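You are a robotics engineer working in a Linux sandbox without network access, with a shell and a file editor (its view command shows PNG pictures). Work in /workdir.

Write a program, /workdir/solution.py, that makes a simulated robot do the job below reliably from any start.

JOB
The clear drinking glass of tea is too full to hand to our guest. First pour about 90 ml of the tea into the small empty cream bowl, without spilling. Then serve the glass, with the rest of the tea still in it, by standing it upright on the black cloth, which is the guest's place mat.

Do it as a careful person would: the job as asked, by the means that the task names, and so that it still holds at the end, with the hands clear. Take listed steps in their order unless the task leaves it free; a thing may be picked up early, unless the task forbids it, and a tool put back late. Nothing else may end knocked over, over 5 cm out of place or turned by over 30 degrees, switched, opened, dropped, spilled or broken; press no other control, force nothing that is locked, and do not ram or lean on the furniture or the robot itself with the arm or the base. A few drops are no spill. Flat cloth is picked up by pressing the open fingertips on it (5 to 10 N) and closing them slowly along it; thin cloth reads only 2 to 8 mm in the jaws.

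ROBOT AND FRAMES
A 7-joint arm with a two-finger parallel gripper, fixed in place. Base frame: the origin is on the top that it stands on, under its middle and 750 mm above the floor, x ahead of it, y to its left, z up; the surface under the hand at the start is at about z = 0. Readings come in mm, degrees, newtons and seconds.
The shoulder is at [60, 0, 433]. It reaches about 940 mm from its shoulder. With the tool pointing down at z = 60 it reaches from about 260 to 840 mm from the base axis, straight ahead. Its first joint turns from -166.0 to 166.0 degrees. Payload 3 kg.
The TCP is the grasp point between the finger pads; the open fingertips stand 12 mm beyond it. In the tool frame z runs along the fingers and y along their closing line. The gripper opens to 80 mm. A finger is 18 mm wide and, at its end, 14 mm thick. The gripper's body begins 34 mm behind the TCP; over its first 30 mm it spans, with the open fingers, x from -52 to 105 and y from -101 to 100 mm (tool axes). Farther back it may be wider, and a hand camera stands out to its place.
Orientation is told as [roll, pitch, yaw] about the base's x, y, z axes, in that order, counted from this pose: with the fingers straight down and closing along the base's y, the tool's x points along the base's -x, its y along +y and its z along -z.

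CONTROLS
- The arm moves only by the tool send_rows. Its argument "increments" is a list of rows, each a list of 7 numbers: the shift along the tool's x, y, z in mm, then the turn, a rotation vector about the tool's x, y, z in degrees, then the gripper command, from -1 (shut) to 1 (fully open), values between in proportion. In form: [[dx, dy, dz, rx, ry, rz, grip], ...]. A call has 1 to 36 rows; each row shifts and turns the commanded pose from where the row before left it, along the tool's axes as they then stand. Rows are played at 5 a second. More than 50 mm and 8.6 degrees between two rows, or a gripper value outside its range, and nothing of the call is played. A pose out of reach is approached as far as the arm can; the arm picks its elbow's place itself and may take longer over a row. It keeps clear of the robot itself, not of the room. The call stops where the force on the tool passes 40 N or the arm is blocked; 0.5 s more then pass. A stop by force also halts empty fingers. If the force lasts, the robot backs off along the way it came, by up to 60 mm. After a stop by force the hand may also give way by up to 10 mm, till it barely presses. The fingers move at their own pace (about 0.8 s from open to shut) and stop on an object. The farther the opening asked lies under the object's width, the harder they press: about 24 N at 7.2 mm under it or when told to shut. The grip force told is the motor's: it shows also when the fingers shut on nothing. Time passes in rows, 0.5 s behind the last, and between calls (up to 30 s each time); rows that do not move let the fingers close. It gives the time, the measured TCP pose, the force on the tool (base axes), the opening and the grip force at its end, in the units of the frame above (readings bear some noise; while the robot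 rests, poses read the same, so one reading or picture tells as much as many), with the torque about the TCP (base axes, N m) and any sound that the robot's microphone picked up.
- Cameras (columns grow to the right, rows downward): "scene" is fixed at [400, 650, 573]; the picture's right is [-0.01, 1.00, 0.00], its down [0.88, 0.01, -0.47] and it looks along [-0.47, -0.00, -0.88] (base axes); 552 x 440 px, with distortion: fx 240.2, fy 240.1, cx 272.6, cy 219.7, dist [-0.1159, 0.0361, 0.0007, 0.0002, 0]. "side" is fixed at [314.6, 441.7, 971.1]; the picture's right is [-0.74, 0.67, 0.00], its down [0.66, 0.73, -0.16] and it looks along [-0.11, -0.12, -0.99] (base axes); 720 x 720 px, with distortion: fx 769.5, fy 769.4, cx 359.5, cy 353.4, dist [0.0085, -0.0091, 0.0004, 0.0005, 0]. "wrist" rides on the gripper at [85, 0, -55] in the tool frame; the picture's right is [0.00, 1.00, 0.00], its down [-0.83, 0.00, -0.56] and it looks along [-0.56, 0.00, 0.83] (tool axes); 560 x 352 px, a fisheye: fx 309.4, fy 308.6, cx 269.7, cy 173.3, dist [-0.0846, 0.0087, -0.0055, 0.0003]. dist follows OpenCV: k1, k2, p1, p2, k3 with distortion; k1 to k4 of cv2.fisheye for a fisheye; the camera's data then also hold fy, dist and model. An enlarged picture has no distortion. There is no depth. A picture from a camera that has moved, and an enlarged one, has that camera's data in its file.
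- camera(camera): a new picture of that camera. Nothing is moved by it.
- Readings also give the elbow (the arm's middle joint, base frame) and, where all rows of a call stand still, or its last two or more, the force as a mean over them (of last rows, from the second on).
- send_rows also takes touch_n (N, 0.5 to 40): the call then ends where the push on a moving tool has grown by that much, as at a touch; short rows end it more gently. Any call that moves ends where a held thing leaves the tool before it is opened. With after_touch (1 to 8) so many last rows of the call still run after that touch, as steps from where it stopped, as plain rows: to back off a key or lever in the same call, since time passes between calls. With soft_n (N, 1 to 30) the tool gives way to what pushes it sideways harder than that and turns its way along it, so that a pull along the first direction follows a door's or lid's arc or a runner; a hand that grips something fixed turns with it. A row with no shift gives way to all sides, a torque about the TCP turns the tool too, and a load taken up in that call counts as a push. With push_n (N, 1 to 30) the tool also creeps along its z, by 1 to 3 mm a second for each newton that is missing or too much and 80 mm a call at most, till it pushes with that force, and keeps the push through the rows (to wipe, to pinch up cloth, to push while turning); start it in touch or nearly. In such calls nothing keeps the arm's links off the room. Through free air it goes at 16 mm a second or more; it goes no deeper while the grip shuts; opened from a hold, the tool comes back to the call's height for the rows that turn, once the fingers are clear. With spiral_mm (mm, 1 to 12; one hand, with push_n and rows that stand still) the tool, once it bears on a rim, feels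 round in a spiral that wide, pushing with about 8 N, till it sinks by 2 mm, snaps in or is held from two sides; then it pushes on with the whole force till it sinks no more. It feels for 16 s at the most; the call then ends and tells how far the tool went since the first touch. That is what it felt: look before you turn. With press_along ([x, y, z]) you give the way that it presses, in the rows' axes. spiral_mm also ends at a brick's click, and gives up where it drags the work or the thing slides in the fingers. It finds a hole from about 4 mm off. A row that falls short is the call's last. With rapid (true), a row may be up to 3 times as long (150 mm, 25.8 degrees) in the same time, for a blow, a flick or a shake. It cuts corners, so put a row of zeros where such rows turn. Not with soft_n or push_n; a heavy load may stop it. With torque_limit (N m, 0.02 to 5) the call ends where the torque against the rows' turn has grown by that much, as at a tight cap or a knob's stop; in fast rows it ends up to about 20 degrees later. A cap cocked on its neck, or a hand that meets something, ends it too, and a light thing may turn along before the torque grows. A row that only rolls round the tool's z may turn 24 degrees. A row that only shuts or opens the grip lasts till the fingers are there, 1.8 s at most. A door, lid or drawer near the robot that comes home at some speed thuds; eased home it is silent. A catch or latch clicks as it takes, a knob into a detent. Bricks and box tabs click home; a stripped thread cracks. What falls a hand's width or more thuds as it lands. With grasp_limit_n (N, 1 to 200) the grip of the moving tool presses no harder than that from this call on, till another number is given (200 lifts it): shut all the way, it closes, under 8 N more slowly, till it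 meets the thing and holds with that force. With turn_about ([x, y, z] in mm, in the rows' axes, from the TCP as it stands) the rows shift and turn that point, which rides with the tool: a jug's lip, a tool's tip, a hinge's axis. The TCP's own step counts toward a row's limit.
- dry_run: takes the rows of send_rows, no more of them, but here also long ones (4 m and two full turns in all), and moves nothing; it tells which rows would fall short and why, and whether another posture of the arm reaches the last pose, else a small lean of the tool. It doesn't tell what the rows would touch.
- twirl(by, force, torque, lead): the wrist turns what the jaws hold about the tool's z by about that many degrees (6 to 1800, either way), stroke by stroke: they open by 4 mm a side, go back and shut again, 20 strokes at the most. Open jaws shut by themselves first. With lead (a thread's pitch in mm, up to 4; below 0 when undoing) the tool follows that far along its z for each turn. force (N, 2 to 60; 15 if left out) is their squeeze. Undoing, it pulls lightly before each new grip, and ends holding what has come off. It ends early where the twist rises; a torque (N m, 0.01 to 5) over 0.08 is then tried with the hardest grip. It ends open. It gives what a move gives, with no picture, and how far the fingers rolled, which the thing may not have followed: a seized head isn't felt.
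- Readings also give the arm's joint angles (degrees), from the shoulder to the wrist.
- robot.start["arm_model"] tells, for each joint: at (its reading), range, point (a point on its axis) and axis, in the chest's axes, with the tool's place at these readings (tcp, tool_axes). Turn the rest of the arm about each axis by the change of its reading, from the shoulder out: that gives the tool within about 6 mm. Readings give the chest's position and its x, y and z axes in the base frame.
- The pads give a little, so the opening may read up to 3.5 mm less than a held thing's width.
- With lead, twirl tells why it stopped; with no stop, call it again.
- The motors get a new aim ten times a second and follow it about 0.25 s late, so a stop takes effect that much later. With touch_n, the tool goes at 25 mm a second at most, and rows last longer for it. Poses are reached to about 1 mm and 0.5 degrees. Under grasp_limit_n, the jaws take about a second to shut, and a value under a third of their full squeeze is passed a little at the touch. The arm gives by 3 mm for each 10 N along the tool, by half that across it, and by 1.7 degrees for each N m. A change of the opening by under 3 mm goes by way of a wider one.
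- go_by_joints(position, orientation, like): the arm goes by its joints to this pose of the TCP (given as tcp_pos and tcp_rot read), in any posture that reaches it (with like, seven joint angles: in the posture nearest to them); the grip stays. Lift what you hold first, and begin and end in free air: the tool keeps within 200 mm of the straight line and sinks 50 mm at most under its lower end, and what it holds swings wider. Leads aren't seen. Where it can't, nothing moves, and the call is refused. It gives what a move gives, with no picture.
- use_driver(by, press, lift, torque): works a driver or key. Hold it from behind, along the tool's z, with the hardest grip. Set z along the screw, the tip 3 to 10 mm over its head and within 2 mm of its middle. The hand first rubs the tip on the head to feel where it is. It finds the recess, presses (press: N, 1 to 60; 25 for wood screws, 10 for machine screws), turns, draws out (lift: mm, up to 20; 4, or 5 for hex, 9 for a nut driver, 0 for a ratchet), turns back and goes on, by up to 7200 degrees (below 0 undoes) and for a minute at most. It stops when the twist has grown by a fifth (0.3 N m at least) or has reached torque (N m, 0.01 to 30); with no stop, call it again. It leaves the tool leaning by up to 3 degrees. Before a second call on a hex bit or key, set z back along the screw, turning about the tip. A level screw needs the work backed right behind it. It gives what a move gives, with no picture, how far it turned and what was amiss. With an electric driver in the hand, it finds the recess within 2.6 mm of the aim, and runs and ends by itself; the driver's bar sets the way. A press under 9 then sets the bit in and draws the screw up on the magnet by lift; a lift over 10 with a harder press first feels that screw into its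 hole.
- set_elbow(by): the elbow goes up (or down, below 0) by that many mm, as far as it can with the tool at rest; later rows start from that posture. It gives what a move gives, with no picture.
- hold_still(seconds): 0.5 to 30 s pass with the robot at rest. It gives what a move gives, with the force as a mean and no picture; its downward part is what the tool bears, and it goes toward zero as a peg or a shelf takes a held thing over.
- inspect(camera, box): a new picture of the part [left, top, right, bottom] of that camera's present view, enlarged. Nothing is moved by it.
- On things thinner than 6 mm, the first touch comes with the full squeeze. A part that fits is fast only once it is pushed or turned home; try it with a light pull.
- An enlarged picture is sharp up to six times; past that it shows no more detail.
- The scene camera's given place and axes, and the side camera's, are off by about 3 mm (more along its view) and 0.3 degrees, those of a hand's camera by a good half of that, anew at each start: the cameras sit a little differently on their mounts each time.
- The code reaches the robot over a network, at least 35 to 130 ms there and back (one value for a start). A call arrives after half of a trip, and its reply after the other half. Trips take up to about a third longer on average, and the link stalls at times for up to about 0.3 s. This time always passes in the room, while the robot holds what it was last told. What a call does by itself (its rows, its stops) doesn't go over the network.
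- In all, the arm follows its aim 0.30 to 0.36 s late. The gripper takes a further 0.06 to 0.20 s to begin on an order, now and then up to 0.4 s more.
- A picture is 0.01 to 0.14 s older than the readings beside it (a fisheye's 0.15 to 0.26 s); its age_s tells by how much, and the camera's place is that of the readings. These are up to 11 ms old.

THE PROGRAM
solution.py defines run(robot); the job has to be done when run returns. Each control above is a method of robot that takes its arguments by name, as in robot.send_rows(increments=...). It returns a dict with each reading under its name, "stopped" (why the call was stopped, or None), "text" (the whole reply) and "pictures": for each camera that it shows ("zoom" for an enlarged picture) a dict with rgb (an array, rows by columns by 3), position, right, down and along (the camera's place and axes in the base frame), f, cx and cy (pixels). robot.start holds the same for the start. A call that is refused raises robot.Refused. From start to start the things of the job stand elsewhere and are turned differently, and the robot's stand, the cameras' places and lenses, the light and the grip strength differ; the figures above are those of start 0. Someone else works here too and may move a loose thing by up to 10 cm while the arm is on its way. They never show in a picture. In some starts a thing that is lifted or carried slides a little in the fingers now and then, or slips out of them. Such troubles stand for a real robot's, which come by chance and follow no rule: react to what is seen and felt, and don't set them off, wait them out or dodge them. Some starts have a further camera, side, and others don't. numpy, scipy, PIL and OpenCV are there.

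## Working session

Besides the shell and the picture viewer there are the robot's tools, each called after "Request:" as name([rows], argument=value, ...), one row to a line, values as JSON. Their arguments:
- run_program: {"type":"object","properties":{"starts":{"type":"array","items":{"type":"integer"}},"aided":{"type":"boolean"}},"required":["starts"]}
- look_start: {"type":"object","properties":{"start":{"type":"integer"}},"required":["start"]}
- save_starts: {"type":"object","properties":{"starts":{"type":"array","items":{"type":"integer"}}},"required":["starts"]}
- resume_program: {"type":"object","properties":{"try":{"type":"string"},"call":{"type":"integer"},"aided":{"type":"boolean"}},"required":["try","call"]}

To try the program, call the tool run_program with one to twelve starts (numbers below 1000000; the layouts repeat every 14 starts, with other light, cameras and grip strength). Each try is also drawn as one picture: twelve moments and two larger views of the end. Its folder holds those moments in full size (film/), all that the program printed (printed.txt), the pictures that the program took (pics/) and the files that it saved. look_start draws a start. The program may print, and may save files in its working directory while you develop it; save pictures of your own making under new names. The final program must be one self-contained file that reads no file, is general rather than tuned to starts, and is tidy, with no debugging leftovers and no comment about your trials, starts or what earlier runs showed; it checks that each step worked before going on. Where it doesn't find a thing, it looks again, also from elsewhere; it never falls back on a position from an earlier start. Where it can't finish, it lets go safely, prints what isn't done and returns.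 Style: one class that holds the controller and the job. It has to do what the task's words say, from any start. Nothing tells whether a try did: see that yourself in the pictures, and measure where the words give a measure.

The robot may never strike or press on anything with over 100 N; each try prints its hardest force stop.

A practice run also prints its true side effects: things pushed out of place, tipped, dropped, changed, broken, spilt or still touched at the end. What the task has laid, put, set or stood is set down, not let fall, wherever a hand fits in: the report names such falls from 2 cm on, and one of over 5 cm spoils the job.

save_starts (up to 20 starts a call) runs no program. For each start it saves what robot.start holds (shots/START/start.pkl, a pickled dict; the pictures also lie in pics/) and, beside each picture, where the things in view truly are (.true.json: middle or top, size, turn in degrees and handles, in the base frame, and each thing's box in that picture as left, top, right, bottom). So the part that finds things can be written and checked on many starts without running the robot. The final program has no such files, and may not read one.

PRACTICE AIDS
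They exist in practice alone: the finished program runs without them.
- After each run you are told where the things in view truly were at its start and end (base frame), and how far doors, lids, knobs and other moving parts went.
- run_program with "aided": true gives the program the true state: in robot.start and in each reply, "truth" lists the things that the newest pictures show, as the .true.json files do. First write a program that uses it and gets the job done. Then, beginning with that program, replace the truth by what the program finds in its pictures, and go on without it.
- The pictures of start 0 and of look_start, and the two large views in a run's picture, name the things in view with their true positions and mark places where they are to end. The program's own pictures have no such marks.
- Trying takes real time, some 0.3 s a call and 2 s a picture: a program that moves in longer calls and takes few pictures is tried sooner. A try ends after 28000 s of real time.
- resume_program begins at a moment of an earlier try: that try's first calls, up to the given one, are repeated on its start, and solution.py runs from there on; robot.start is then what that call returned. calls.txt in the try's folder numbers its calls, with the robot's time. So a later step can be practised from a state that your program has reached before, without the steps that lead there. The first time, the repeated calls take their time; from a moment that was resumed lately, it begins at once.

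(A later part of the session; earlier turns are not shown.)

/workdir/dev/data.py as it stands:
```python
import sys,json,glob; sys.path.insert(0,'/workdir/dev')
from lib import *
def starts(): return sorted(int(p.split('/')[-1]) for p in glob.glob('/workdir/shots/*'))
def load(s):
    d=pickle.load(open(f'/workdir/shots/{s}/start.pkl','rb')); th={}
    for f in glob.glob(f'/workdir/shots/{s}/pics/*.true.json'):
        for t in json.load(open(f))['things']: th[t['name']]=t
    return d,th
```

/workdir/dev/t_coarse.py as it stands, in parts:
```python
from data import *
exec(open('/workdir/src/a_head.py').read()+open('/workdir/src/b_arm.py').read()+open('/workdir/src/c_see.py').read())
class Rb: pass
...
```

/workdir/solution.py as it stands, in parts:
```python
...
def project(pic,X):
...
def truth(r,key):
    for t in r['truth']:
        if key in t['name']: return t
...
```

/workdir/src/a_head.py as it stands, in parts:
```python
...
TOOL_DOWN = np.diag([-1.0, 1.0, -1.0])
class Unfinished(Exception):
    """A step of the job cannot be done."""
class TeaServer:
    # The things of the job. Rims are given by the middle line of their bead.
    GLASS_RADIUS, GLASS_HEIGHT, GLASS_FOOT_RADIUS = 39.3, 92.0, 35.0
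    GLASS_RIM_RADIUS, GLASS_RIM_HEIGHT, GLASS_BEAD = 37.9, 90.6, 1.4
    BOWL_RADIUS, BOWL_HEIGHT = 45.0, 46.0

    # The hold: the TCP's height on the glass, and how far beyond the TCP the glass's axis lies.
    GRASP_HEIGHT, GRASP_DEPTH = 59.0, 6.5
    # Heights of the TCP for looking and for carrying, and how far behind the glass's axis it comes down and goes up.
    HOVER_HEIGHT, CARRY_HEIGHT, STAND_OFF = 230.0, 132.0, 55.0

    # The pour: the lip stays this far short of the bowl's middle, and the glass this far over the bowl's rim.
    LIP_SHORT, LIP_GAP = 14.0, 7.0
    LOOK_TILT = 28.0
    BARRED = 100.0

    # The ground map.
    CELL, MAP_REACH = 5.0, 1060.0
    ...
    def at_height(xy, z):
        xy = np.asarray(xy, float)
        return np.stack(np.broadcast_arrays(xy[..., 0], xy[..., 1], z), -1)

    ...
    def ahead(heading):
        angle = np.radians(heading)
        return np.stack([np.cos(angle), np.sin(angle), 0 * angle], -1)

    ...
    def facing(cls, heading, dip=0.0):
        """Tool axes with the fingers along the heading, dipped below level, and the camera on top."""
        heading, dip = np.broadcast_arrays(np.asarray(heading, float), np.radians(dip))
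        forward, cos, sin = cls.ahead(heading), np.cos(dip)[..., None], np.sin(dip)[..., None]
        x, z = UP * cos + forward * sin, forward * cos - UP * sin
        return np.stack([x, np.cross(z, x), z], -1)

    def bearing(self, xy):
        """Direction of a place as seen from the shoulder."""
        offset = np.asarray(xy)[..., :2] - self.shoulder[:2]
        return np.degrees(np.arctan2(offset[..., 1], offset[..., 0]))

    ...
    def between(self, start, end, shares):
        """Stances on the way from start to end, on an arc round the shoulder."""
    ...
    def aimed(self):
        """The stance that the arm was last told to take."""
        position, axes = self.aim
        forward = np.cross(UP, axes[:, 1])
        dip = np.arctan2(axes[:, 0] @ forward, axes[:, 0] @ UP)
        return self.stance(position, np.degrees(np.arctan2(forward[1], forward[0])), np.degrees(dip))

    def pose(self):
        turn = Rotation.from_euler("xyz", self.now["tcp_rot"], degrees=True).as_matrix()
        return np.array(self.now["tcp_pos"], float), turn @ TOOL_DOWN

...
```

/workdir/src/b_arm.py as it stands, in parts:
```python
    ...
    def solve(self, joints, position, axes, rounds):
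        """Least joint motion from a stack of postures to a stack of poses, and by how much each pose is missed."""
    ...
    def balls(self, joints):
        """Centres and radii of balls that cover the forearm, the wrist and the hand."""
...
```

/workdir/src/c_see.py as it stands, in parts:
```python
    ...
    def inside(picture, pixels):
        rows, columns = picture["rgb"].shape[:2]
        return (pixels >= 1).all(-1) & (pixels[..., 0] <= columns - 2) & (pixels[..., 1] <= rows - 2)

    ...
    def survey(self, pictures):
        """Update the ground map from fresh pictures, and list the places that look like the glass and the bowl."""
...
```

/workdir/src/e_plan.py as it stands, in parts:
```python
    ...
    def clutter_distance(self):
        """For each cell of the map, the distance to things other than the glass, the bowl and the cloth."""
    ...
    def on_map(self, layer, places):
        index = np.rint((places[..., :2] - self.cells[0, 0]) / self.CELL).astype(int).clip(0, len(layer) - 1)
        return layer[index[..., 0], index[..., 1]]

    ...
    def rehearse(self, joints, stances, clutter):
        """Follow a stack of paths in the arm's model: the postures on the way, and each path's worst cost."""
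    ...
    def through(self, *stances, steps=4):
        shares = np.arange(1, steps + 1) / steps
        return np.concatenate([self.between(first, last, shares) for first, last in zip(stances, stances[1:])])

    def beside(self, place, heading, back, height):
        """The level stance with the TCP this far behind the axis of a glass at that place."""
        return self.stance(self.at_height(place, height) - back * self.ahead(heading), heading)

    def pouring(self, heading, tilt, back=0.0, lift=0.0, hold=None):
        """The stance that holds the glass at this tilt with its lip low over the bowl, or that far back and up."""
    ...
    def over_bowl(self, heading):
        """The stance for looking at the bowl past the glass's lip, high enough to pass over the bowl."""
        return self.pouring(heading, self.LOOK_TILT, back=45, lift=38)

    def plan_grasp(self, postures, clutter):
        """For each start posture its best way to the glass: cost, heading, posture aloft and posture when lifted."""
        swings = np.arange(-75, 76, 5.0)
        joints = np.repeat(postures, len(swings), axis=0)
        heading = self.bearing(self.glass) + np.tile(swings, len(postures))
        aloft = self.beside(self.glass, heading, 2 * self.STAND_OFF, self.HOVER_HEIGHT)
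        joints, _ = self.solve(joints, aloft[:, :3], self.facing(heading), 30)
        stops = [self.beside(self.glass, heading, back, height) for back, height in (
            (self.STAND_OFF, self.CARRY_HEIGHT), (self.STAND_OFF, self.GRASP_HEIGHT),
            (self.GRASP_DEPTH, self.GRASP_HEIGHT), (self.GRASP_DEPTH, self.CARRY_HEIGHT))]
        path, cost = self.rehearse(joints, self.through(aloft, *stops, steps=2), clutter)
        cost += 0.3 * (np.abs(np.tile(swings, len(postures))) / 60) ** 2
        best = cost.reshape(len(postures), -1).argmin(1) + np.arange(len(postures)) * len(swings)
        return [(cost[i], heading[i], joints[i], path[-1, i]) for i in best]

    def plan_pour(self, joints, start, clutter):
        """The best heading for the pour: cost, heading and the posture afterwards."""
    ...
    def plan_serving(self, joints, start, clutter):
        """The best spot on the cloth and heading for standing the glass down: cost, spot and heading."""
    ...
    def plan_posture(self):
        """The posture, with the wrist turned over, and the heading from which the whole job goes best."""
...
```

View /workdir/start0/pics/000_side.png

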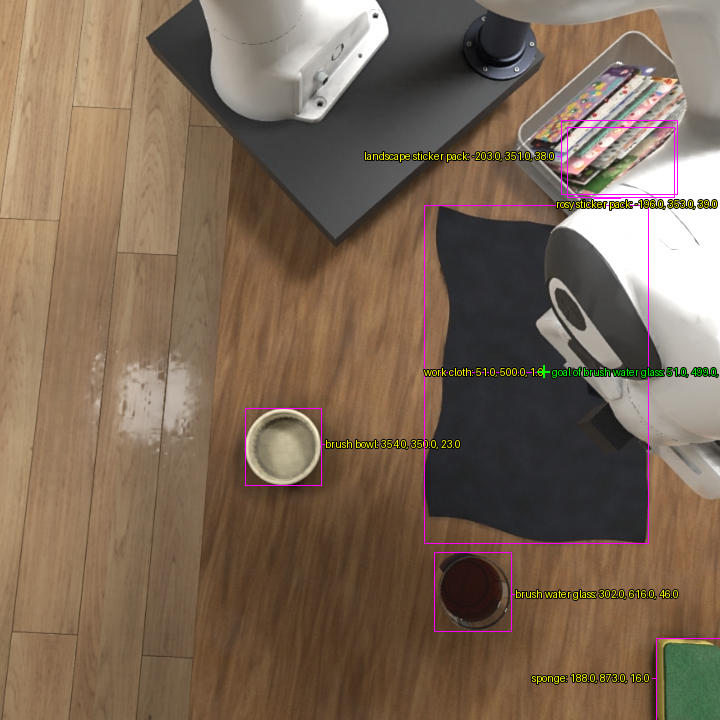

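View /workdir/runs/007_start6/film.png

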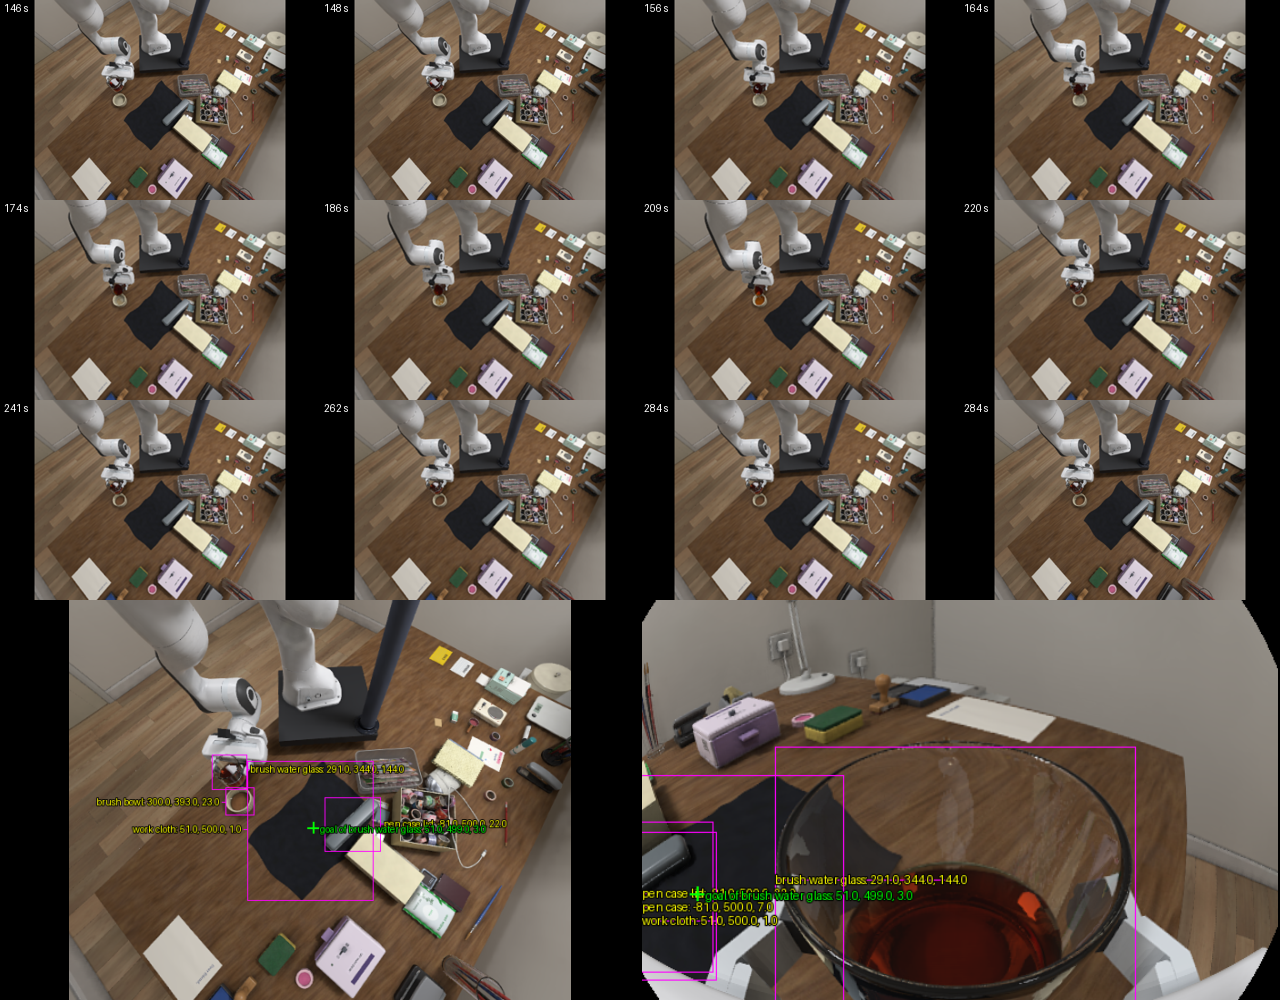

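```bash
cd /workdir; cat dev/p4.py; cat dev/mont.py; cat runs/007_start6/printed.txt | cut -c1-330 | head -70; python3 - <<'E'
import sys; sys.path.insert(0,'dev')
from data import *
for s in range(14):
    d,th=load(s)
    print(s,{k:(np.round(v.get('centre',v.get('top'))[:2]).tolist(),v.get('turn')) for k,v in th.items() if k in('brush water glass','brush bowl','work cloth','pen case')}, [k for k in th if k not in('brush water glass','brush bowl','work cloth','pen case')])
print(th)
E
```

```text
def run(robot):
    c=Ctl(robot); s=robot.start; print(list(s)); c.grip=-1
    c.note(robot.hold_still(seconds=0.5))
    b=np.array([300.,393,0]); up=np.array([0,0,1.])
    az=np.degrees(np.arctan2(b[1],b[0]-60)); yaw=az+20; h=level(yaw)[:,2]
    c.cmd=(b+158*up-h*70,level(yaw))
    lip=np.array([35.2,0,45.2])
    def at(t,z): R=level(yaw,t); return b-12*h+z*up-R@lip,R
    def zl(t): return 46+8+33/np.tan(np.radians(t+2.6))
    B=np.vstack([ring(b,60,0),ring(b,60,150)])
    side=robot.camera(camera='side')['pictures']['side']; scene=robot.camera(camera='scene')['pictures']['scene']
    c.move(*at(25,150),'t25',v=10,w=2); c.shot('t25')
    c.move(*at(33,zl(33)),'t33',v=10,w=1); c.shot('t33')
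    c.note(robot.hold_still(seconds=2),'hold')
    for t in (38,43,46,49,52,55):
        c.move(*at(t,zl(t)),f't{t}',v=10,w=0.7); r=c.shot(f't{t}')
        if t in(43,52): c.keep(f's{t}',c.zoom('scene',scene,B)); c.keep(f'd{t}',c.zoom('side',side,B))
        c.note(robot.hold_still(seconds=2),'hold');c.note(robot.hold_still(seconds=3),'hold'); r=c.shot(f'h{t}'); print(truth(r,'glass'))
    c.move(*at(33,zl(33)),'back',v=10,w=3); c.shot('back')
    c.move(*at(0,190),'back',v=15,w=3); c.shot('back0')
    for k in range(6): c.note(robot.hold_still(seconds=10),'hold')
    B=np.vstack([ring(b,50,0),ring(b,50,50)])
    c.keep(f'bscene',c.zoom('scene',scene,B)); c.keep(f'bside',c.zoom('side',side,B))
import sys,pickle,cv2,numpy as np
run=sys.argv[1]; L=pickle.load(open(run+'/log.pkl','rb'))
names=sys.argv[2].split(',') if len(sys.argv)>2 and sys.argv[2]!='all' else [l['name'] for l in L]
H=int(sys.argv[3]) if len(sys.argv)>3 else 400
Wmax=int(sys.argv[4]) if len(sys.argv)>4 else 1700
rows=[[]];w=0
for l in L:
    if not any(l['name']==n or (n.endswith('*') and l['name'].startswith(n[:-1])) for n in names): continue
    im=l['pic']['rgb'][...,::-1]; k=H/im.shape[0]; im=cv2.resize(im,None,fx=k,fy=k,interpolation=cv2.INTER_AREA if k<1 else cv2.INTER_CUBIC)
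    im=(255*(im/255.)**0.75).astype(np.uint8)
    cv2.putText(im,l['name'],(4,16),0,0.5,(0,255,255),1)
    if w+im.shape[1]>Wmax: rows.append([]);w=0
    rows[-1].append(im[:H]);w+=im.shape[1]
rows=[np.hstack(r) for r in rows]; W=max(r.shape[1] for r in rows)
cv2.imwrite('dev/m.png',np.vstack([np.pad(r,((0,0),(0,W-r.shape[1]),(0,0))) for r in rows]))
['stopped', 'text', 't', 'tcp_pos', 'tcp_rot', 'wrist_force', 'moment', 'width', 'grip_force', 'joint angles', 'elbow', 'chest position', 'chest axes', 'taken', 'truth', 'pictures', 'arm_model']
3  147.5 None [286.0, 324.9, 158.0] [40.0, 89.9, -61.1] q [44.1, 37.2, -9.8, 159.2, 135.8, 105.5, -6.8] F [-0.1, 0.1, -4.3] [0.13, -0.04, -4.39] M [-0.01, 0.02, 0.0] w 76.5 42.5 []
23 t25 152.3 None [287.0, 327.2, 137.9] [0.3, 65.0, -101.0] q [50.9, 23.1, -7.5, 159.4, 144.9, 68.7, 1.0] F [-0.5, 1.1, -4.2] None M [0.0, -0.02, 0.02] w 76.5 43.1 []
    err [0.96 0.28 0.4 ] [ 0.07  0.   -0.17]
56 t33 155.8 None [286.2, 326.4, 94.7] [0.2, 57.1, -101.0] q [54.1, 29.2, -7.5, 154.5, 148.0, 62.0, 1.3] F [-0.3, -0.2, -4.3] None M [-0.01, 0.0, 0.02] w 76.5 43.0 []
    err [ 0.17 -0.35  1.16] [ 0.15  0.1  -0.22]
67 hold 158.5 None [286.3, 326.4, 94.7] [0.2, 57.1, -101.0] q [54.0, 29.2, -7.5, 154.5, 147.9, 62.0, 1.3] F [0.6, 0.2, -4.2] [-0.12, 0.06, -4.46] M [0.0, -0.01, 0.02] w 76.5 42.5 []
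93 t38 161.4 None [286.2, 326.2, 91.9] [0.3, 52.1, -101.1] q [55.5, 28.1, -7.0, 153.0, 149.0, 54.5, 2.7] F [1.1, -0.5, -5.0] None M [0.04, -0.02, 0.01] w 76.5 43.0 []
    err [ 0.12 -0.31  1.28] [-0.05  0.1  -0.19]
104 hold 164.2 None [286.3, 326.2, 91.9] [0.3, 52.1, -101.1] q [55.5, 28.1, -7.0, 153.0, 149.0, 54.5, 2.7] F [0.3, 0.2, -4.5] [0.03, -0.05, -4.38] M [0.02, 0.0, -0.01] w 76.5 43.1 []
110 hold 167.8 None [286.3, 326.2, 91.9] [0.3, 52.1, -101.1] q [55.5, 28.1, -7.0, 153.0, 149.0, 54.5, 2.7] F [0.0, -0.1, -3.3] [0.15, -0.22, -4.38] M [0.06, -0.02, -0.03] w 76.5 42.5 []
{'name': 'brush water glass', 'centre': [286.0, 324.0, 80.0], 'size': [80.0, 78.0, 92.0], 'yaw': 149.0, 'tilt': 38, 'foot_top_z': [11.0, 148.0]}
141 t43 170.8 None [286.8, 325.6, 91.5] [-0.1, 47.1, -101.4] q [56.6, 27.0, -6.4, 151.4, 148.9, 47.0, 4.8] F [0.8, -0.7, -4.5] None M [0.04, 0.02, 0.0] w 76.5 42.9 []
    err [0.34 0.4  0.21] [ 0.11  0.1  -0.01]
201 hold 173.8 None [286.8, 325.5, 91.5] [-0.1, 47.1, -101.4] q [56.6, 27.0, -6.5, 151.4, 148.9, 47.0, 4.8] F [-0.2, 0.0, -3.9] [0.13, 0.14, -4.47] M [0.05, -0.02, -0.02] w 76.5 42.7 []
261 hold 177.4 None [286.8, 325.5, 91.5] [-0.1, 47.1, -101.4] q [56.6, 27.0, -6.5, 151.4, 148.9, 47.0, 4.8] F [0.3, -0.2, -4.3] [-0.03, 0.03, -4.36] M [0.05, -0.02, 0.02] w 76.5 42.6 []
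{'name': 'brush water glass', 'centre': [286.0, 322.0, 79.0], 'size': [80.0, 78.0, 92.0], 'yaw': 150.0, 'tilt': 43, 'foot_top_z': [10.0, 148.0]}
303 t46 179.7 None [286.4, 326.8, 91.3] [0.3, 44.0, -101.1] q [57.6, 26.6, -6.0, 150.0, 149.5, 42.2, 5.6] F [-0.6, 0.0, -4.3] None M [0.07, -0.04, -0.01] w 76.5 42.5 []
    err [ 0.92 -0.23  0.69] [-0.08  0.   -0.22]
358 hold 182.4 None [286.4, 326.6, 91.2] [0.3, 44.0, -101.1] q [57.5, 26.6, -6.0, 150.0, 149.5, 42.2, 5.6] F [0.1, 0.4, -4.8] [0.02, 0.1, -4.31] M [0.08, 0.0, 0.0] w 76.5 42.4 []
411 hold 186.0 None [286.4, 326.6, 91.2] [0.3, 44.0, -101.1] q [57.5, 26.6, -6.0, 150.0, 149.5, 42.2, 5.6] F [-0.9, 0.3, -4.3] [0.01, -0.12, -4.24] M [0.03, -0.05, 0.0] w 76.5 43.1 []
{'name': 'brush water glass', 'centre': [286.0, 323.0, 79.0], 'size': [80.0, 78.0, 92.0], 'yaw': 151.0, 'tilt': 46, 'foot_top_z': [10.0, 148.0]}
451 t49 188.2 None [286.8, 327.0, 91.3] [0.3, 41.1, -101.0] q [58.2, 26.4, -5.6, 148.7, 149.2, 37.8, 6.8] F [-0.1, 0.7, -3.6] None M [0.06, 0.02, 0.02] w 76.5 42.7 []
    err [0.77 0.12 0.5 ] [-0.03  0.1  -0.31]
495 hold 191.0 None [286.8, 327.0, 91.2] [0.3, 41.1, -101.0] q [58.2, 26.4, -5.6, 148.7, 149.2, 37.8, 6.8] F [0.9, 0.4, -4.2] [-0.12, 0.04, -4.06] M [0.01, 0.0, -0.01] w 76.5 42.4 []
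549 hold 194.6 None [286.8, 327.0, 91.2] [0.3, 41.1, -101.0] q [58.2, 26.4, -5.6, 148.7, 149.2, 37.8, 6.8] F [0.1, 0.1, -4.8] [0.1, -0.09, -4.07] M [0.05, -0.02, 0.0] w 76.5 43.2 []
{'name': 'brush water glass', 'centre': [286.0, 323.0, 79.0], 'size': [80.0, 78.0, 92.0], 'yaw': 152.0, 'tilt': 48, 'foot_top_z': [10.0, 149.0]}
598 t52 196.8 None [286.9, 328.2, 91.7] [0.2, 38.1, -101.2] q [58.8, 26.2, -5.1, 147.3, 148.9, 33.3, 8.5] F [-0.1, 0.0, -3.7] None M [0.03, -0.02, -0.01] w 76.5 42.6 []
    err [ 1.33 -0.02  0.66] [-0.07  0.1  -0.17]
661 hold 200.0 None [286.8, 328.2, 91.6] [0.2, 38.1, -101.2] q [58.8, 26.2, -5.1, 147.2, 148.9, 33.3, 8.5] F [-0.4, 0.8, -4.4] [-0.13, 0.12, -3.96] M [0.06, 0.0, 0.02] w 76.5 42.3 []
705 hold 203.6 None [286.8, 328.2, 91.7] [0.2, 38.1, -101.2] q [58.8, 26.2, -5.1, 147.2, 148.9, 33.3, 8.5] F [-0.3, 0.8, -3.3] [0.0, 0.07, -3.96] M [0.01, -0.02, -0.02] w 76.5 42.9 []
{'name': 'brush water glass', 'centre': [286.0, 324.0, 80.0], 'size': [80.0, 78.0, 92.0], 'yaw': 153.0, 'tilt': 51, 'foot_top_z': [11.0, 149.0]}
737 t55 205.8 None [287.3, 328.3, 91.3] [0.1, 35.1, -101.3] q [59.3, 26.4, -4.5, 145.7, 148.0, 29.0, 10.2] F [0.2, 0.3, -3.2] None M [0.08, 0.03, -0.01] w 76.5 42.1 []
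    err [0.4  0.35 0.87] [-0.04  0.1  -0.09]
780 hold 208.6 None [287.3, 328.3, 91.2] [0.1, 35.1, -101.3] q [59.3, 26.4, -4.5, 145.7, 148.1, 29.0, 10.2] F [0.5, 1.3, -3.6] [0.04, -0.03, -3.87] M [-0.01, -0.03, 0.01] w 76.5 42.6 []
827 hold 212.2 None [287.3, 328.3, 91.3] [0.1, 35.1, -101.3] q [59.3, 26.4, -4.5, 145.7, 148.1, 29.0, 10.2] F [-0.2, -0.3, -3.1] [-0.02, -0.07, -3.65] M [0.03, -0.01, -0.04] w 76.5 42.7 []
{'name': 'brush water glass', 'centre': [286.0, 323.0, 80.0], 'size': [80.0, 78.0, 92.0], 'yaw': 154.0, 'tilt': 54, 'foot_top_z': [11.0, 149.0]}
867 back 215.4 None [287.1, 325.6, 94.0] [-0.3, 56.9, -101.6] q [54.4, 29.4, -8.0, 154.3, 147.8, 62.0, 1.9] F [-0.6, -0.2, -3.2] None M [0.02, 0.02, 0.01] w 76.5 42.4 []
    err [-0.75  0.69  1.03] [ 0.14 -0.1   0.1 ]
879 back 219.7 None [289.5, 337.9, 155.3] [-16.3, 89.9, -117.7] q [45.2, 37.5, -8.7, 157.7, 138.3, 104.6, -5.8] F [-0.8, 0.6, -4.2] None M [-0.02, 0.01, 0.03] w 76.5 42.7 []
    err [0.5  0.61 1.11] [ 0.01 -0.1   0.03]
900 hold 230.4 None [289.6, 337.8, 155.3] [-12.3, 89.9, -113.7] q [45.2, 37.5, -8.7, 157.7, 138.4, 104.6, -5.8] F [0.7, 1.0, -4.0] [0.0, 0.08, -3.79] M [-0.02, -0.03, 0.0] w 76.5 42.6 []
917 hold 241.1 None [289.6, 337.8, 155.3] [-13.1, 89.9, -114.5] q [45.2, 37.5, -8.7, 157.7, 138.4, 104.6, -5.8] F [0.4, -0.5, -3.5] [0.09, 0.03, -3.8] M [-0.01, -0.01, 0.02] w 76.5 41.8 []
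934 hold 251.7 None [289.6, 337.8, 155.3] [-12.4, 89.9, -113.8] q [45.2, 37.5, -8.7, 157.7, 138.4, 104.6, -5.8] F [0.2, -0.4, -3.3] [-0.06, 0.01, -3.85] M [-0.01, 0.05, 0.01] w 76.5 42.3 []
951 hold 262.2 None [289.6, 337.8, 155.3] [-12.2, 89.9, -113.7] q [45.2, 37.5, -8.7, 157.7, 138.4, 104.6, -5.8] F [-0.3, -1.4, -3.9] [0.04, 0.18, -3.81] M [0.01, 0.01, 0.01] w 76.5 42.2 []
966 hold 272.9 None [289.6, 337.8, 155.3] [-12.1, 89.9, -113.6] q [45.2, 37.5, -8.7, 157.7, 138.4, 104.6, -5.8] F [0.5, 0.6, -3.8] [0.01, 0.03, -3.82] M [-0.03, 0.0, 0.05] w 76.5 42.5 []
985 hold 283.5 None [289.6, 337.8, 155.3] [-13.2, 89.9, -114.6] q [45.2, 37.5, -8.7, 157.7, 138.4, 104.6, -5.8] F [-0.2, 0.2, -3.9] [0.03, 0.01, -3.81] M [-0.03, 0.01, 0.03] w 76.5 42.4 []
0 {'brush water glass': ([302.0, 616.0], None), 'brush bowl': ([354.0, 350.0], None), 'work cloth': ([51.0, 500.0], None), 'pen case': ([-81.0, 500.0], None)} ['pen case lid', 'eraser', 'open-fronted desk box', 'mini memo pad', 'resin lamp switch', 'mini glue bottle', 'memo block', 'memo flag pack', 'resin lamp drawer', 'rosy sticker pack', 'landscape sticker pack', 'sponge']
1 {'brush water glass': ([313.0, 746.0], None), 'brush bowl': ([210.0, 363.0], None), 'work cloth': ([51.0, 500.0], None), 'pen case': ([-81.0, 500.0], None)} ['pen case lid', 'eraser', 'open-fronted desk box', 'mini memo pad', 'mini glue bottle', 'resin lamp switch', 'memo block', 'memo flag pack', 'wash washi tape', 'rosy sticker pack', 'blossom washi tape', 'landscape sticker pack']
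2 {'brush water glass': ([388.0, 670.0], None), 'brush bowl': ([363.0, 409.0], None), 'work cloth': ([122.0, 499.0], None), 'pen case': ([-11.0, 500.0], None)} ['pen case lid', 'wash washi tape', 'narrow dotted washi tape', 'rosy sticker pack', 'blossom washi tape', 'landscape sticker pack', 'glitter washi tape', 'wide cloud washi tape', 'wide leaf washi tape', 'pebble sticker pack', 'wide garden washi tape', 'wide moss washi tape']
3 {'brush water glass': ([335.0, 701.0], None), 'brush bowl': ([378.0, 470.0], None), 'work cloth': ([51.0, 500.0], None)} []
4 {'brush water glass': ([288.0, 715.0], None), 'brush bowl': ([256.0, 400.0], None), 'work cloth': ([51.0, 500.0], None), 'pen case': ([-81.0, 500.0], None)} ['pen case lid']
5 {'brush water glass': ([349.0, 765.0], None), 'brush bowl': ([335.0, 433.0], None), 'work cloth': ([86.0, 535.0], None)} ['rosy sticker pack', 'wash washi tape', 'landscape sticker pack', 'blossom washi tape', 'narrow dotted washi tape', 'pebble sticker pack', 'glitter washi tape', 'vine sticker pack', 'bunny sticker book', 'dot sticker pack', 'bunny sticker pack', 'thank-you sticker pack']
6 {'brush water glass': ([339.0, 773.0], None), 'brush bowl': ([300.0, 393.0], None), 'work cloth': ([51.0, 500.0], None)} []
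7 {'brush water glass': ([306.0, 675.0], None), 'brush bowl': ([306.0, 399.0], None), 'work cloth': ([86.0, 535.0], None)} ['blossom washi tape', 'wash washi tape', 'glitter washi tape', 'narrow dotted washi tape', 'wide garden washi tape', 'wide leaf washi tape', 'rosy sticker pack', 'dahlia washi tape', 'landscape sticker pack', 'lavender washi tape', 'plain washi tape', 'vine sticker pack', 'dot sticker pack']
8 {'brush water glass': ([291.0, 701.0], None), 'brush bowl': ([397.0, 379.0], None), 'work cloth': ([51.0, 500.0], None), 'pen case': ([-81.0, 500.0], None)} ['pen case lid', 'wide cloud washi tape', 'narrow dotted washi tape', 'wash washi tape', 'eraser', 'mini glue bottle', 'rosy sticker pack', 'wide garden washi tape', 'wide moss washi tape', 'blossom washi tape', 'wide leaf washi tape', 'landscape sticker pack']
9 {'brush water glass': ([229.0, 765.0], None), 'brush bowl': ([395.0, 416.0], None), 'work cloth': ([51.0, 500.0], None)} ['wide garden washi tape', 'blossom washi tape', 'wide cloud washi tape', 'wash washi tape', 'narrow dotted washi tape', 'wide moss washi tape', 'glitter washi tape', 'wide leaf washi tape', 'wide heart washi tape', 'dahlia washi tape', 'berry washi tape', 'narrow plain washi tape', 'wide candy washi tape']
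10 {'brush water glass': ([206.0, 750.0], None), 'brush bowl': ([378.0, 474.0], None), 'work cloth': ([51.0, 500.0], None), 'pen case': ([-81.0, 500.0], None)} ['pen case lid', 'eraser', 'open-fronted desk box', 'wide cloud washi tape', 'mini memo pad', 'mini glue bottle', 'resin lamp switch', 'wide garden washi tape', 'wide moss washi tape', 'memo block', 'narrow dotted washi tape', 'wide night washi tape']
11 {'brush water glass': ([359.0, 751.0], None), 'brush bowl': ([377.0, 392.0], None), 'work cloth': ([51.0, 500.0], None), 'pen case': ([-81.0, 500.0], None)} ['wide cloud washi tape', 'pen case lid', 'wide garden washi tape', 'wide moss washi tape', 'wash washi tape', 'narrow dotted washi tape', 'blossom washi tape', 'wide leaf washi tape', 'eraser', 'narrow plain washi tape', 'wide heart washi tape', 'wide night washi tape']
12 {'brush water glass': ([318.0, 827.0], None), 'brush bowl': ([374.0, 373.0], None), 'work cloth': ([51.0, 500.0], None)} []
13 {'brush water glass': ([825.0, -412.0], None), 'brush bowl': ([448.0, -491.0], None), 'work cloth': ([500.0, -121.0], None), 'pen case': ([500.0, 11.0], None)} ['pen case lid']
{'brush water glass': {'name': 'brush water glass', 'centre': [825.0, -412.0, 46.0], 'size': [80.0, 78.0, 92.0], 'yaw': -78.0, 'tilt': 0, 'foot_top_z': [0.0, 92.0], 'box': [396, 171, 427, 203]}, 'brush bowl': {'name': 'brush bowl', 'centre': [448.0, -491.0, 23.0], 'size': [90.0, 88.0, 46.0], 'yaw': 146.0, 'tilt': 0, 'foot_top_z': [0.0, 46.0], 'box': [341, 239, 375, 274]}, 'work cloth': {'name': 'work cloth', 'centre': [500.0, -121.0, 1.0], 'corners': [[449.0, 103.0, 1.0], [248.0, -67.0, 3.0], [532.0, -350.0, 4.0], [732.0, -177.0, 1.0]], 'top_z': 5.0, 'box': [228, 164, 346, 219]}, 'pen case lid': {'name': 'pen case lid', 'centre': [500.0, 11.0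, 22.0], 'handles': [[481.0, -4.0, 14.0]], 'moves': 'turns', 'axis': [-0.62, 0.79, 0.0], 'pivot': [519.0, 26.0, 12.0], 'now': -0.0, 'shut_open': [0.0, 115.0], 'box': [246, 159, 301, 175]}, 'pen case': {'name': 'pen case', 'centre': [500.0, 11.0, 7.0], 'size': [234.0, 74.0, 11.0], 'yaw': -45.0, 'tilt': 0, 'foot_top_z': [1.0, 13.0], 'box': [246, 166, 299, 177]}}
```

```bash
cd /workdir/dev; cat > t_plan2.py <<'E'
from data import *
exec(''.join(open(f).read() for f in sorted(glob.glob('/workdir/src/[a-e]*.py'))))
np.set_printoptions(precision=0,suppress=True,linewidth=200)
class Rb: pass
def parts(t,joints,clutter):
    centres,radii=t.balls(joints)
    def col(d,top): return (np.hypot(np.maximum(d,0),np.maximum(centres[...,2]-top,0))-radii)
    def rnd(p,r,top): return col(np.linalg.norm(centres[...,:2]-p[:2],axis=-1)-r,top)
    o={}
    o['plate']=(np.linalg.norm(centres-centres.clip(*t.PLATE),axis=-1)-radii)
    o['post']=rnd(np.array(t.POST),t.POST[2],2000); o['base']=rnd(t.shoulder,85,t.shoulder[2]); o['bowl']=rnd(t.bowl,45,46); o['clut']=col(t.on_map(clutter,centres),60)
    o['marg']=np.minimum(joints-t.joint_range[:,0],t.joint_range[:,1]-joints)
    return ' '.join(f'{k} {v.min():.0f}@{np.unravel_index(v.argmin(),v.shape)[0]}/{np.unravel_index(v.argmin(),v.shape)[-1]}' for k,v in o.items())
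for s in [int(a) for a in sys.argv[1:]]:
    d,th=load(s); r=Rb(); r.start=d; g=np.array(th['brush water glass']['centre'][:2]);b=np.array(th['brush bowl']['centre'][:2]);c=np.array(th['work cloth']['centre'][:2])
    t=TeaServer(r); t.survey(d['pictures']); t.glass=g;t.bowl=b
    h,q=t.plan_posture(); cl=t.clutter_distance()
    (c1,h1,qa,ql),=t.plan_grasp(q[None],cl)
    c2,h2,qp=t.plan_pour(ql,t.beside(g,h1,6.5,132),cl); c3,sp,h3=t.plan_serving(qp,t.over_bowl(h2),cl)
    stops=[t.beside(sp[None],np.array([h3]),*a) for a in((6.5,132),(6.5,59),(55,59),(55,230))]
    way=np.concatenate([t.through(t.over_bowl(h2),stops[0],steps=8),t.through(*stops,steps=2)])
    P,_=t.rehearse(qp[None],way,cl)
    print(s,f'{c3:.2f}',h3-t.bearing(sp),sp-c,parts(t,P[:,0],cl),P[9,0])
print(t.joint_range.T)
E
python3 t_plan2.py 0 1 2 3 4 5 6
```

```text
0 1.13 79.99999999999999 [29. 40.] plate 140@0/34 post 63@0/1 base 183@4/1 bowl 23@11/9 clut 90@9/32 marg 26@4/1 [ 72.  67.  -8.  95.  83. 100.  17.]
1 2.32 80.0 [29. 60.] plate 94@0/18 post 240@13/1 base 166@0/5 bowl 21@11/19 clut 74@9/32 marg 29@11/1 [56. 69. 10. 92. 70. 87. 21.]
2 4.28 -20.0 [58. 21.] plate 18@11/12 post 28@13/1 base 121@0/11 bowl 83@9/26 clut 12@9/18 marg 20@13/3 [ 100.   57.   -7.  130. -141.   92.    9.]
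3 3.76 -20.0 [69. 40.] plate 21@11/12 post 52@13/1 base 132@13/11 bowl 109@0/34 clut 9@9/18 marg 13@9/4 [  90.   57.    5.  130. -151.   97.   -0.]
4 3.98 -30.0 [69. 20.] plate 19@11/11 post 36@13/1 base 112@0/11 bowl 44@9/26 clut 16@9/18 marg 22@13/3 [  93.   57.    6.  129. -136.   98.    0.]
5 1.48 -20.0 [54. 25.] plate 38@11/11 post 63@13/1 base 118@0/11 bowl 82@2/34 clut 16@9/18 marg 12@9/4 [  87.   57.    5.  126. -152.   95.   -2.]
6 3.51 50.000000000000014 [-11. -40.] plate 26@10/9 post 202@13/1 base 83@0/9 bowl 14@11/13 clut 72@9/34 marg 17@0/3 [ 51.  59.  12. 126.  95.  80.  -5.]
[[-164.  -99. -164.    6. -164.  -33. -209.]
 [ 164.   99.  164.  174.  164.  179.  119.]]
```

```bash
cd /workdir; python3 - <<'E'
p='src/e_plan.py'; s=open(p).read()
s=s.replace('''    def beside(self, place, heading, back, height):
        """The level stance with the TCP this far behind the axis of a glass at that place."""
        return self.stance(self.at_height(place, height) - back * self.ahead(heading), heading)
''','''    def beside(self, place, heading, back, height, dip=0.0):
        """The stance with the TCP this far behind the axis of a glass at that place."""
        return self.stance(self.at_height(place, height) - back * self.ahead(heading), heading, dip)

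    def aloft(self, place, heading):
        """The stance for looking down at a glass from free air."""
        return self.beside(place, heading, 140.0, self.HOVER_HEIGHT, 25.0)
''')
s=s.replace('''        aloft = self.beside(self.glass, heading, 2 * self.STAND_OFF, self.HOVER_HEIGHT)
        joints, _ = self.solve(joints, aloft[:, :3], self.facing(heading), 30)
''','''        aloft = self.aloft(self.glass, heading)
        joints, _ = self.solve(joints, aloft[:, :3], self.facing(heading, aloft[:, 4]), 30)
''')
open(p,'w').write(s)
p='src/a_head.py'; s=open(p).read()
s=s.replace('230.0, 132.0, 55.0','260.0, 132.0, 55.0')
open(p,'w').write(s)
E
cat > src/f_move.py <<'E'
    # ------------------------------------------------------------------ moving

    def play(self, stances, **options):
        """Send the tool through the stances, one to a row. Tells why the call was stopped, if it was."""
        position, axes = self.aim
        rows = []
        for stance in stances:
            turned = self.facing(stance[3], stance[4])
            twist = Rotation.from_matrix(axes.T @ turned).as_rotvec(degrees=True)
            rows.append([float(value) for value in (*(stance[:3] - position) @ axes, *twist, self.grip)])
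            position, axes = stance[:3], turned
        self.now = self.robot.send_rows(increments=rows, **options)
        self.aim = (position, axes)
        if self.now["stopped"]:
            self.aim = self.pose()
        return self.now["stopped"]

    def glide(self, goal, speed=150.0, **options):
        """Go to a stance, starting and ending gently. Tells why the move was stopped, if it was."""
        start = self.aimed()
        steps = np.diff(self.between(start, goal, np.linspace(0, 1, 9)), axis=0)
        length = np.linalg.norm(steps[:, :3], axis=-1).sum()
        angle = np.linalg.norm(steps[:, 3:], axis=-1).sum()
        count = max(2, int(np.ceil(7.5 * max(length / speed, angle / 30.0))))
        legs = int(np.ceil(count / 36))
        shares = np.linspace(0, 1, int(np.ceil(count / legs)) + 1)[1:]
        for leg in range(legs):
            stopped = self.play(self.between(start, goal, (leg + shares ** 2 * (3 - 2 * shares)) / legs), **options)
            if stopped:
                return stopped
        return None

    def swing_to(self, stance, posture):
        """Go by the joints, through free air, to a stance in the posture nearest to the given one."""
        with warnings.catch_warnings():
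            warnings.simplefilter("ignore")
            turn = Rotation.from_matrix(self.facing(stance[3], stance[4]) @ TOOL_DOWN).as_euler("xyz", degrees=True)
        self.now = self.robot.go_by_joints(position=stance[:3].tolist(), orientation=turn.tolist(),
                                           like=[float(angle) for angle in posture])
        self.aim = self.pose()
        if self.now["stopped"]:
            raise Unfinished(f"the arm was stopped on its way ({self.now['stopped']})")

    def set_grip(self, grip):
        self.grip = grip
        self.play([self.aimed()])

    def load(self, seconds):
        """The weight that the hand bears, as a mean over so many seconds."""
        self.now = self.robot.hold_still(seconds=seconds)
        return -self.now["mean force"][2]

E
cat > dev/logrobot.py <<'E'
import pickle, time, sys
class LogRobot:
    "dev wrapper: prints each call, keeps pictures and truth"
    def __init__(s,robot):
        s.r=robot; s.start=robot.start; s.Refused=robot.Refused; s.t0=time.time(); s.log=[]; s.last=robot.start; s.truth={}; s.tag='start'; s.n=0; s.seen={}
        s.take(robot.start)
    def take(s,r):
        for t in r.get('truth') or []:
            old=s.truth.get(t['name'])
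            if old and 'centre' in t and 'glass' not in t['name'] and np.abs(np.array(old['centre'])-t['centre']).max()>2: print('   MOVED',t['name'],old['centre'],t['centre'])
            s.truth[t['name']]=t
        for k,p in (r.get('pictures') or {}).items():
            s.log.append(dict(name=f'{s.tag}_{k}',call=s.n,pic=p,state={a:b for a,b in s.last.items() if a not in('pictures','truth')},truth={k:v for k,v in s.truth.items() if k.startswith(('brush','work'))}))
    def dump(s): pickle.dump(s.log,open('log.pkl','wb'))
    def __getattr__(s,name):
        def f(**kw):
            s.n+=1
            try: r=getattr(s.r,name)(**kw)
            except s.r.Refused as e: print('   REFUSED',name,e); raise
            if 'tcp_pos' in r:
                s.last=r
                extra=[l for l in r['text'].split('\n') if l and l.split(':')[0] not in('t','tcp_pos','tcp_rot','wrist_force','moment','width','grip_force','joint angles','elbow','chest position','chest axes','mean force',"joints allow a turn about the tool's z of")]
                print(f"[{s.n} {time.time()-s.t0:.0f}s] {s.tag} {name[:5]}{len(kw.get('increments',[])) or ''} t{r['t']}",r['stopped'] or '',np.round(r['tcp_pos'],1).tolist(),'q',np.round(r['joint angles']).astype(int).tolist(),'F',r.get('mean force') or r['wrist_force'],'w',r['width'],r['grip_force'],extra or '')
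            s.take(r); return r
        return f
E
cat > dev/job1.py <<'E'
class Dev(TeaServer):
    def tr(s,k): return np.array(s.robot.truth[k]['centre'],float)
    def zoom(s,cam,pic,pts):
        uv=s.project(pic,pts)
        if not s.inside(pic,uv).mean()>0.3: return
        uv=uv[uv[:,0]>-5000]; H,W=pic['rgb'].shape[:2]
        s.robot.inspect(camera=cam,box=[int(v) for v in (*np.clip(uv.min(0),0,[W,H]),*np.clip(uv.max(0)+1,0,[W,H]))])
    def ring(s,c,r,z): return s.at_height(c[:2]+r*s.ahead(np.arange(0,360,10.))[:,:2],z)
    def shot(s,tag,cams=('wrist',),zoom=''):
        s.robot.tag=tag; P={}
        for c in cams:
            if c not in s.cameras: continue
            s.robot.tag=tag; P[c]=p=s.robot.camera(camera=c)['pictures'][c]
            if 'g' in zoom:
                g=s.tr('brush water glass'); s.robot.tag=f'{tag}_{c}_g'; s.zoom(c,p,np.vstack([s.ring(g,60,g[2]+46),s.ring(g,50,g[2]-46)]))
            if 'b' in zoom:
                b=s.tr('brush bowl'); s.robot.tag=f'{tag}_{c}_b'; s.zoom(c,p,np.vstack([s.ring(b,70,46),s.ring(b,50,0)]))
        s.robot.tag=tag
        g=s.robot.truth['brush water glass']; pos,ax=s.pose()
        print('   ',tag,'glass',g['centre'],g['tilt'],'in tool',np.round((np.array(g['centre'])-pos)@ax,1),'bowl',s.tr('brush bowl'))
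        return P
    def job(s):
        s.survey(s.now['pictures'])
        s.glass=s.tr('brush water glass')[:2]; s.bowl=s.tr('brush bowl')[:2]
        be=s.bearing((s.glass+s.bowl)/2)
        s.swing_to(s.stance(s.at_height(s.shoulder+400*s.ahead(be),400),be+180,90),[be,0,0,130,0,50,0])
        s.survey(s.shot('S1',('wrist','scene','side'),'gb'))
        for k in range(3):
            s.glass=s.tr('brush water glass')[:2]; s.bowl=s.tr('brush bowl')[:2]
            h,q=s.plan_posture(); print('plan',h-s.bearing(s.glass),np.round(q))
            s.swing_to(s.aloft(s.glass,h),q); s.shot('S2',zoom='g')
            moved=lambda: np.linalg.norm(s.tr('brush water glass')[:2]-s.glass)>3 or np.linalg.norm(s.tr('brush bowl')[:2]-s.bowl)>3
            if moved(): continue
            s.glide(s.beside(s.glass,h,s.STAND_OFF,s.CARRY_HEIGHT)); s.shot('S3',('wrist','scene'))
            if not moved():
                s.glide(s.beside(s.glass,h,s.STAND_OFF,s.GRASP_HEIGHT),80); s.shot('S4',('wrist','scene'))
            if not moved(): break
            s.glide(s.beside(s.glass,h,s.STAND_OFF+20,s.HOVER_HEIGHT))
        s.glide(s.beside(s.glass,h,30,s.GRASP_HEIGHT),50); s.shot('S5',zoom='g')
        s.robot.tag='fingers'; s.robot.inspect(camera='wrist',box=[95,215,455,335])
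        s.glide(s.beside(s.glass,h,s.GRASP_DEPTH,s.GRASP_HEIGHT),25,touch_n=3); s.shot('S6')
        s.set_grip(-1); s.shot('S7')
        s.held=s.hold[0]
        s.glide(s.beside(s.glass,h,s.GRASP_DEPTH,s.CARRY_HEIGHT),80); print('load',s.load(10)); P=s.shot('S8',('wrist','scene','side'))
        s.robot.tag='inhand'; s.robot.inspect(camera='wrist',box=[100,100,450,352])
        s.survey(P); s.bowl=s.tr('brush bowl')[:2]; cl=s.clutter_distance()
        c,h,_=s.plan_pour(s.joints(),s.aimed(),cl); print('pour plan',c,h-s.bearing(s.bowl))
        s.glide(s.over_bowl(h)); s.shot('P2',('wrist','scene','side'),'b')
        if np.linalg.norm(s.tr('brush bowl')[:2]-s.bowl)<3:
            s.glide(s.pouring(h,s.LOOK_TILT),60); s.shot('P3',('wrist','scene'),'b'); s.glide(s.over_bowl(h),60)
        s.bowl=s.tr('brush bowl')[:2]
        c,sp,h=s.plan_serving(s.joints(),s.aimed(),cl); print('serve plan',c,h-s.bearing(sp),sp)
        s.glide(s.beside(sp,h,s.GRASP_DEPTH,s.CARRY_HEIGHT)); s.shot('C1',('wrist','scene','side'))
        s.glide(s.beside(sp,h,s.GRASP_DEPTH,s.GRASP_HEIGHT+18),80)
        s.glide(s.beside(sp,h,s.GRASP_DEPTH,s.GRASP_HEIGHT-6),12,touch_n=2.5); print('load',s.load(1)); s.shot('C2')
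        s.set_grip(1); s.held=None; s.shot('C3')
        z=s.aimed()[2]
        s.glide(s.beside(sp,h,s.STAND_OFF,z),40); s.shot('C4')
        s.glide(s.beside(sp,h,s.STAND_OFF,s.HOVER_HEIGHT)); s.shot('C5',('wrist','scene'),'g')
def run(robot):
    r=LogRobot(robot)
    try: Dev(r).job()
    finally: r.dump()
E
cat src/[a-f]*.py dev/logrobot.py dev/job1.py > solution.py; python3 -c "import solution"
```

```text
(no output)
```

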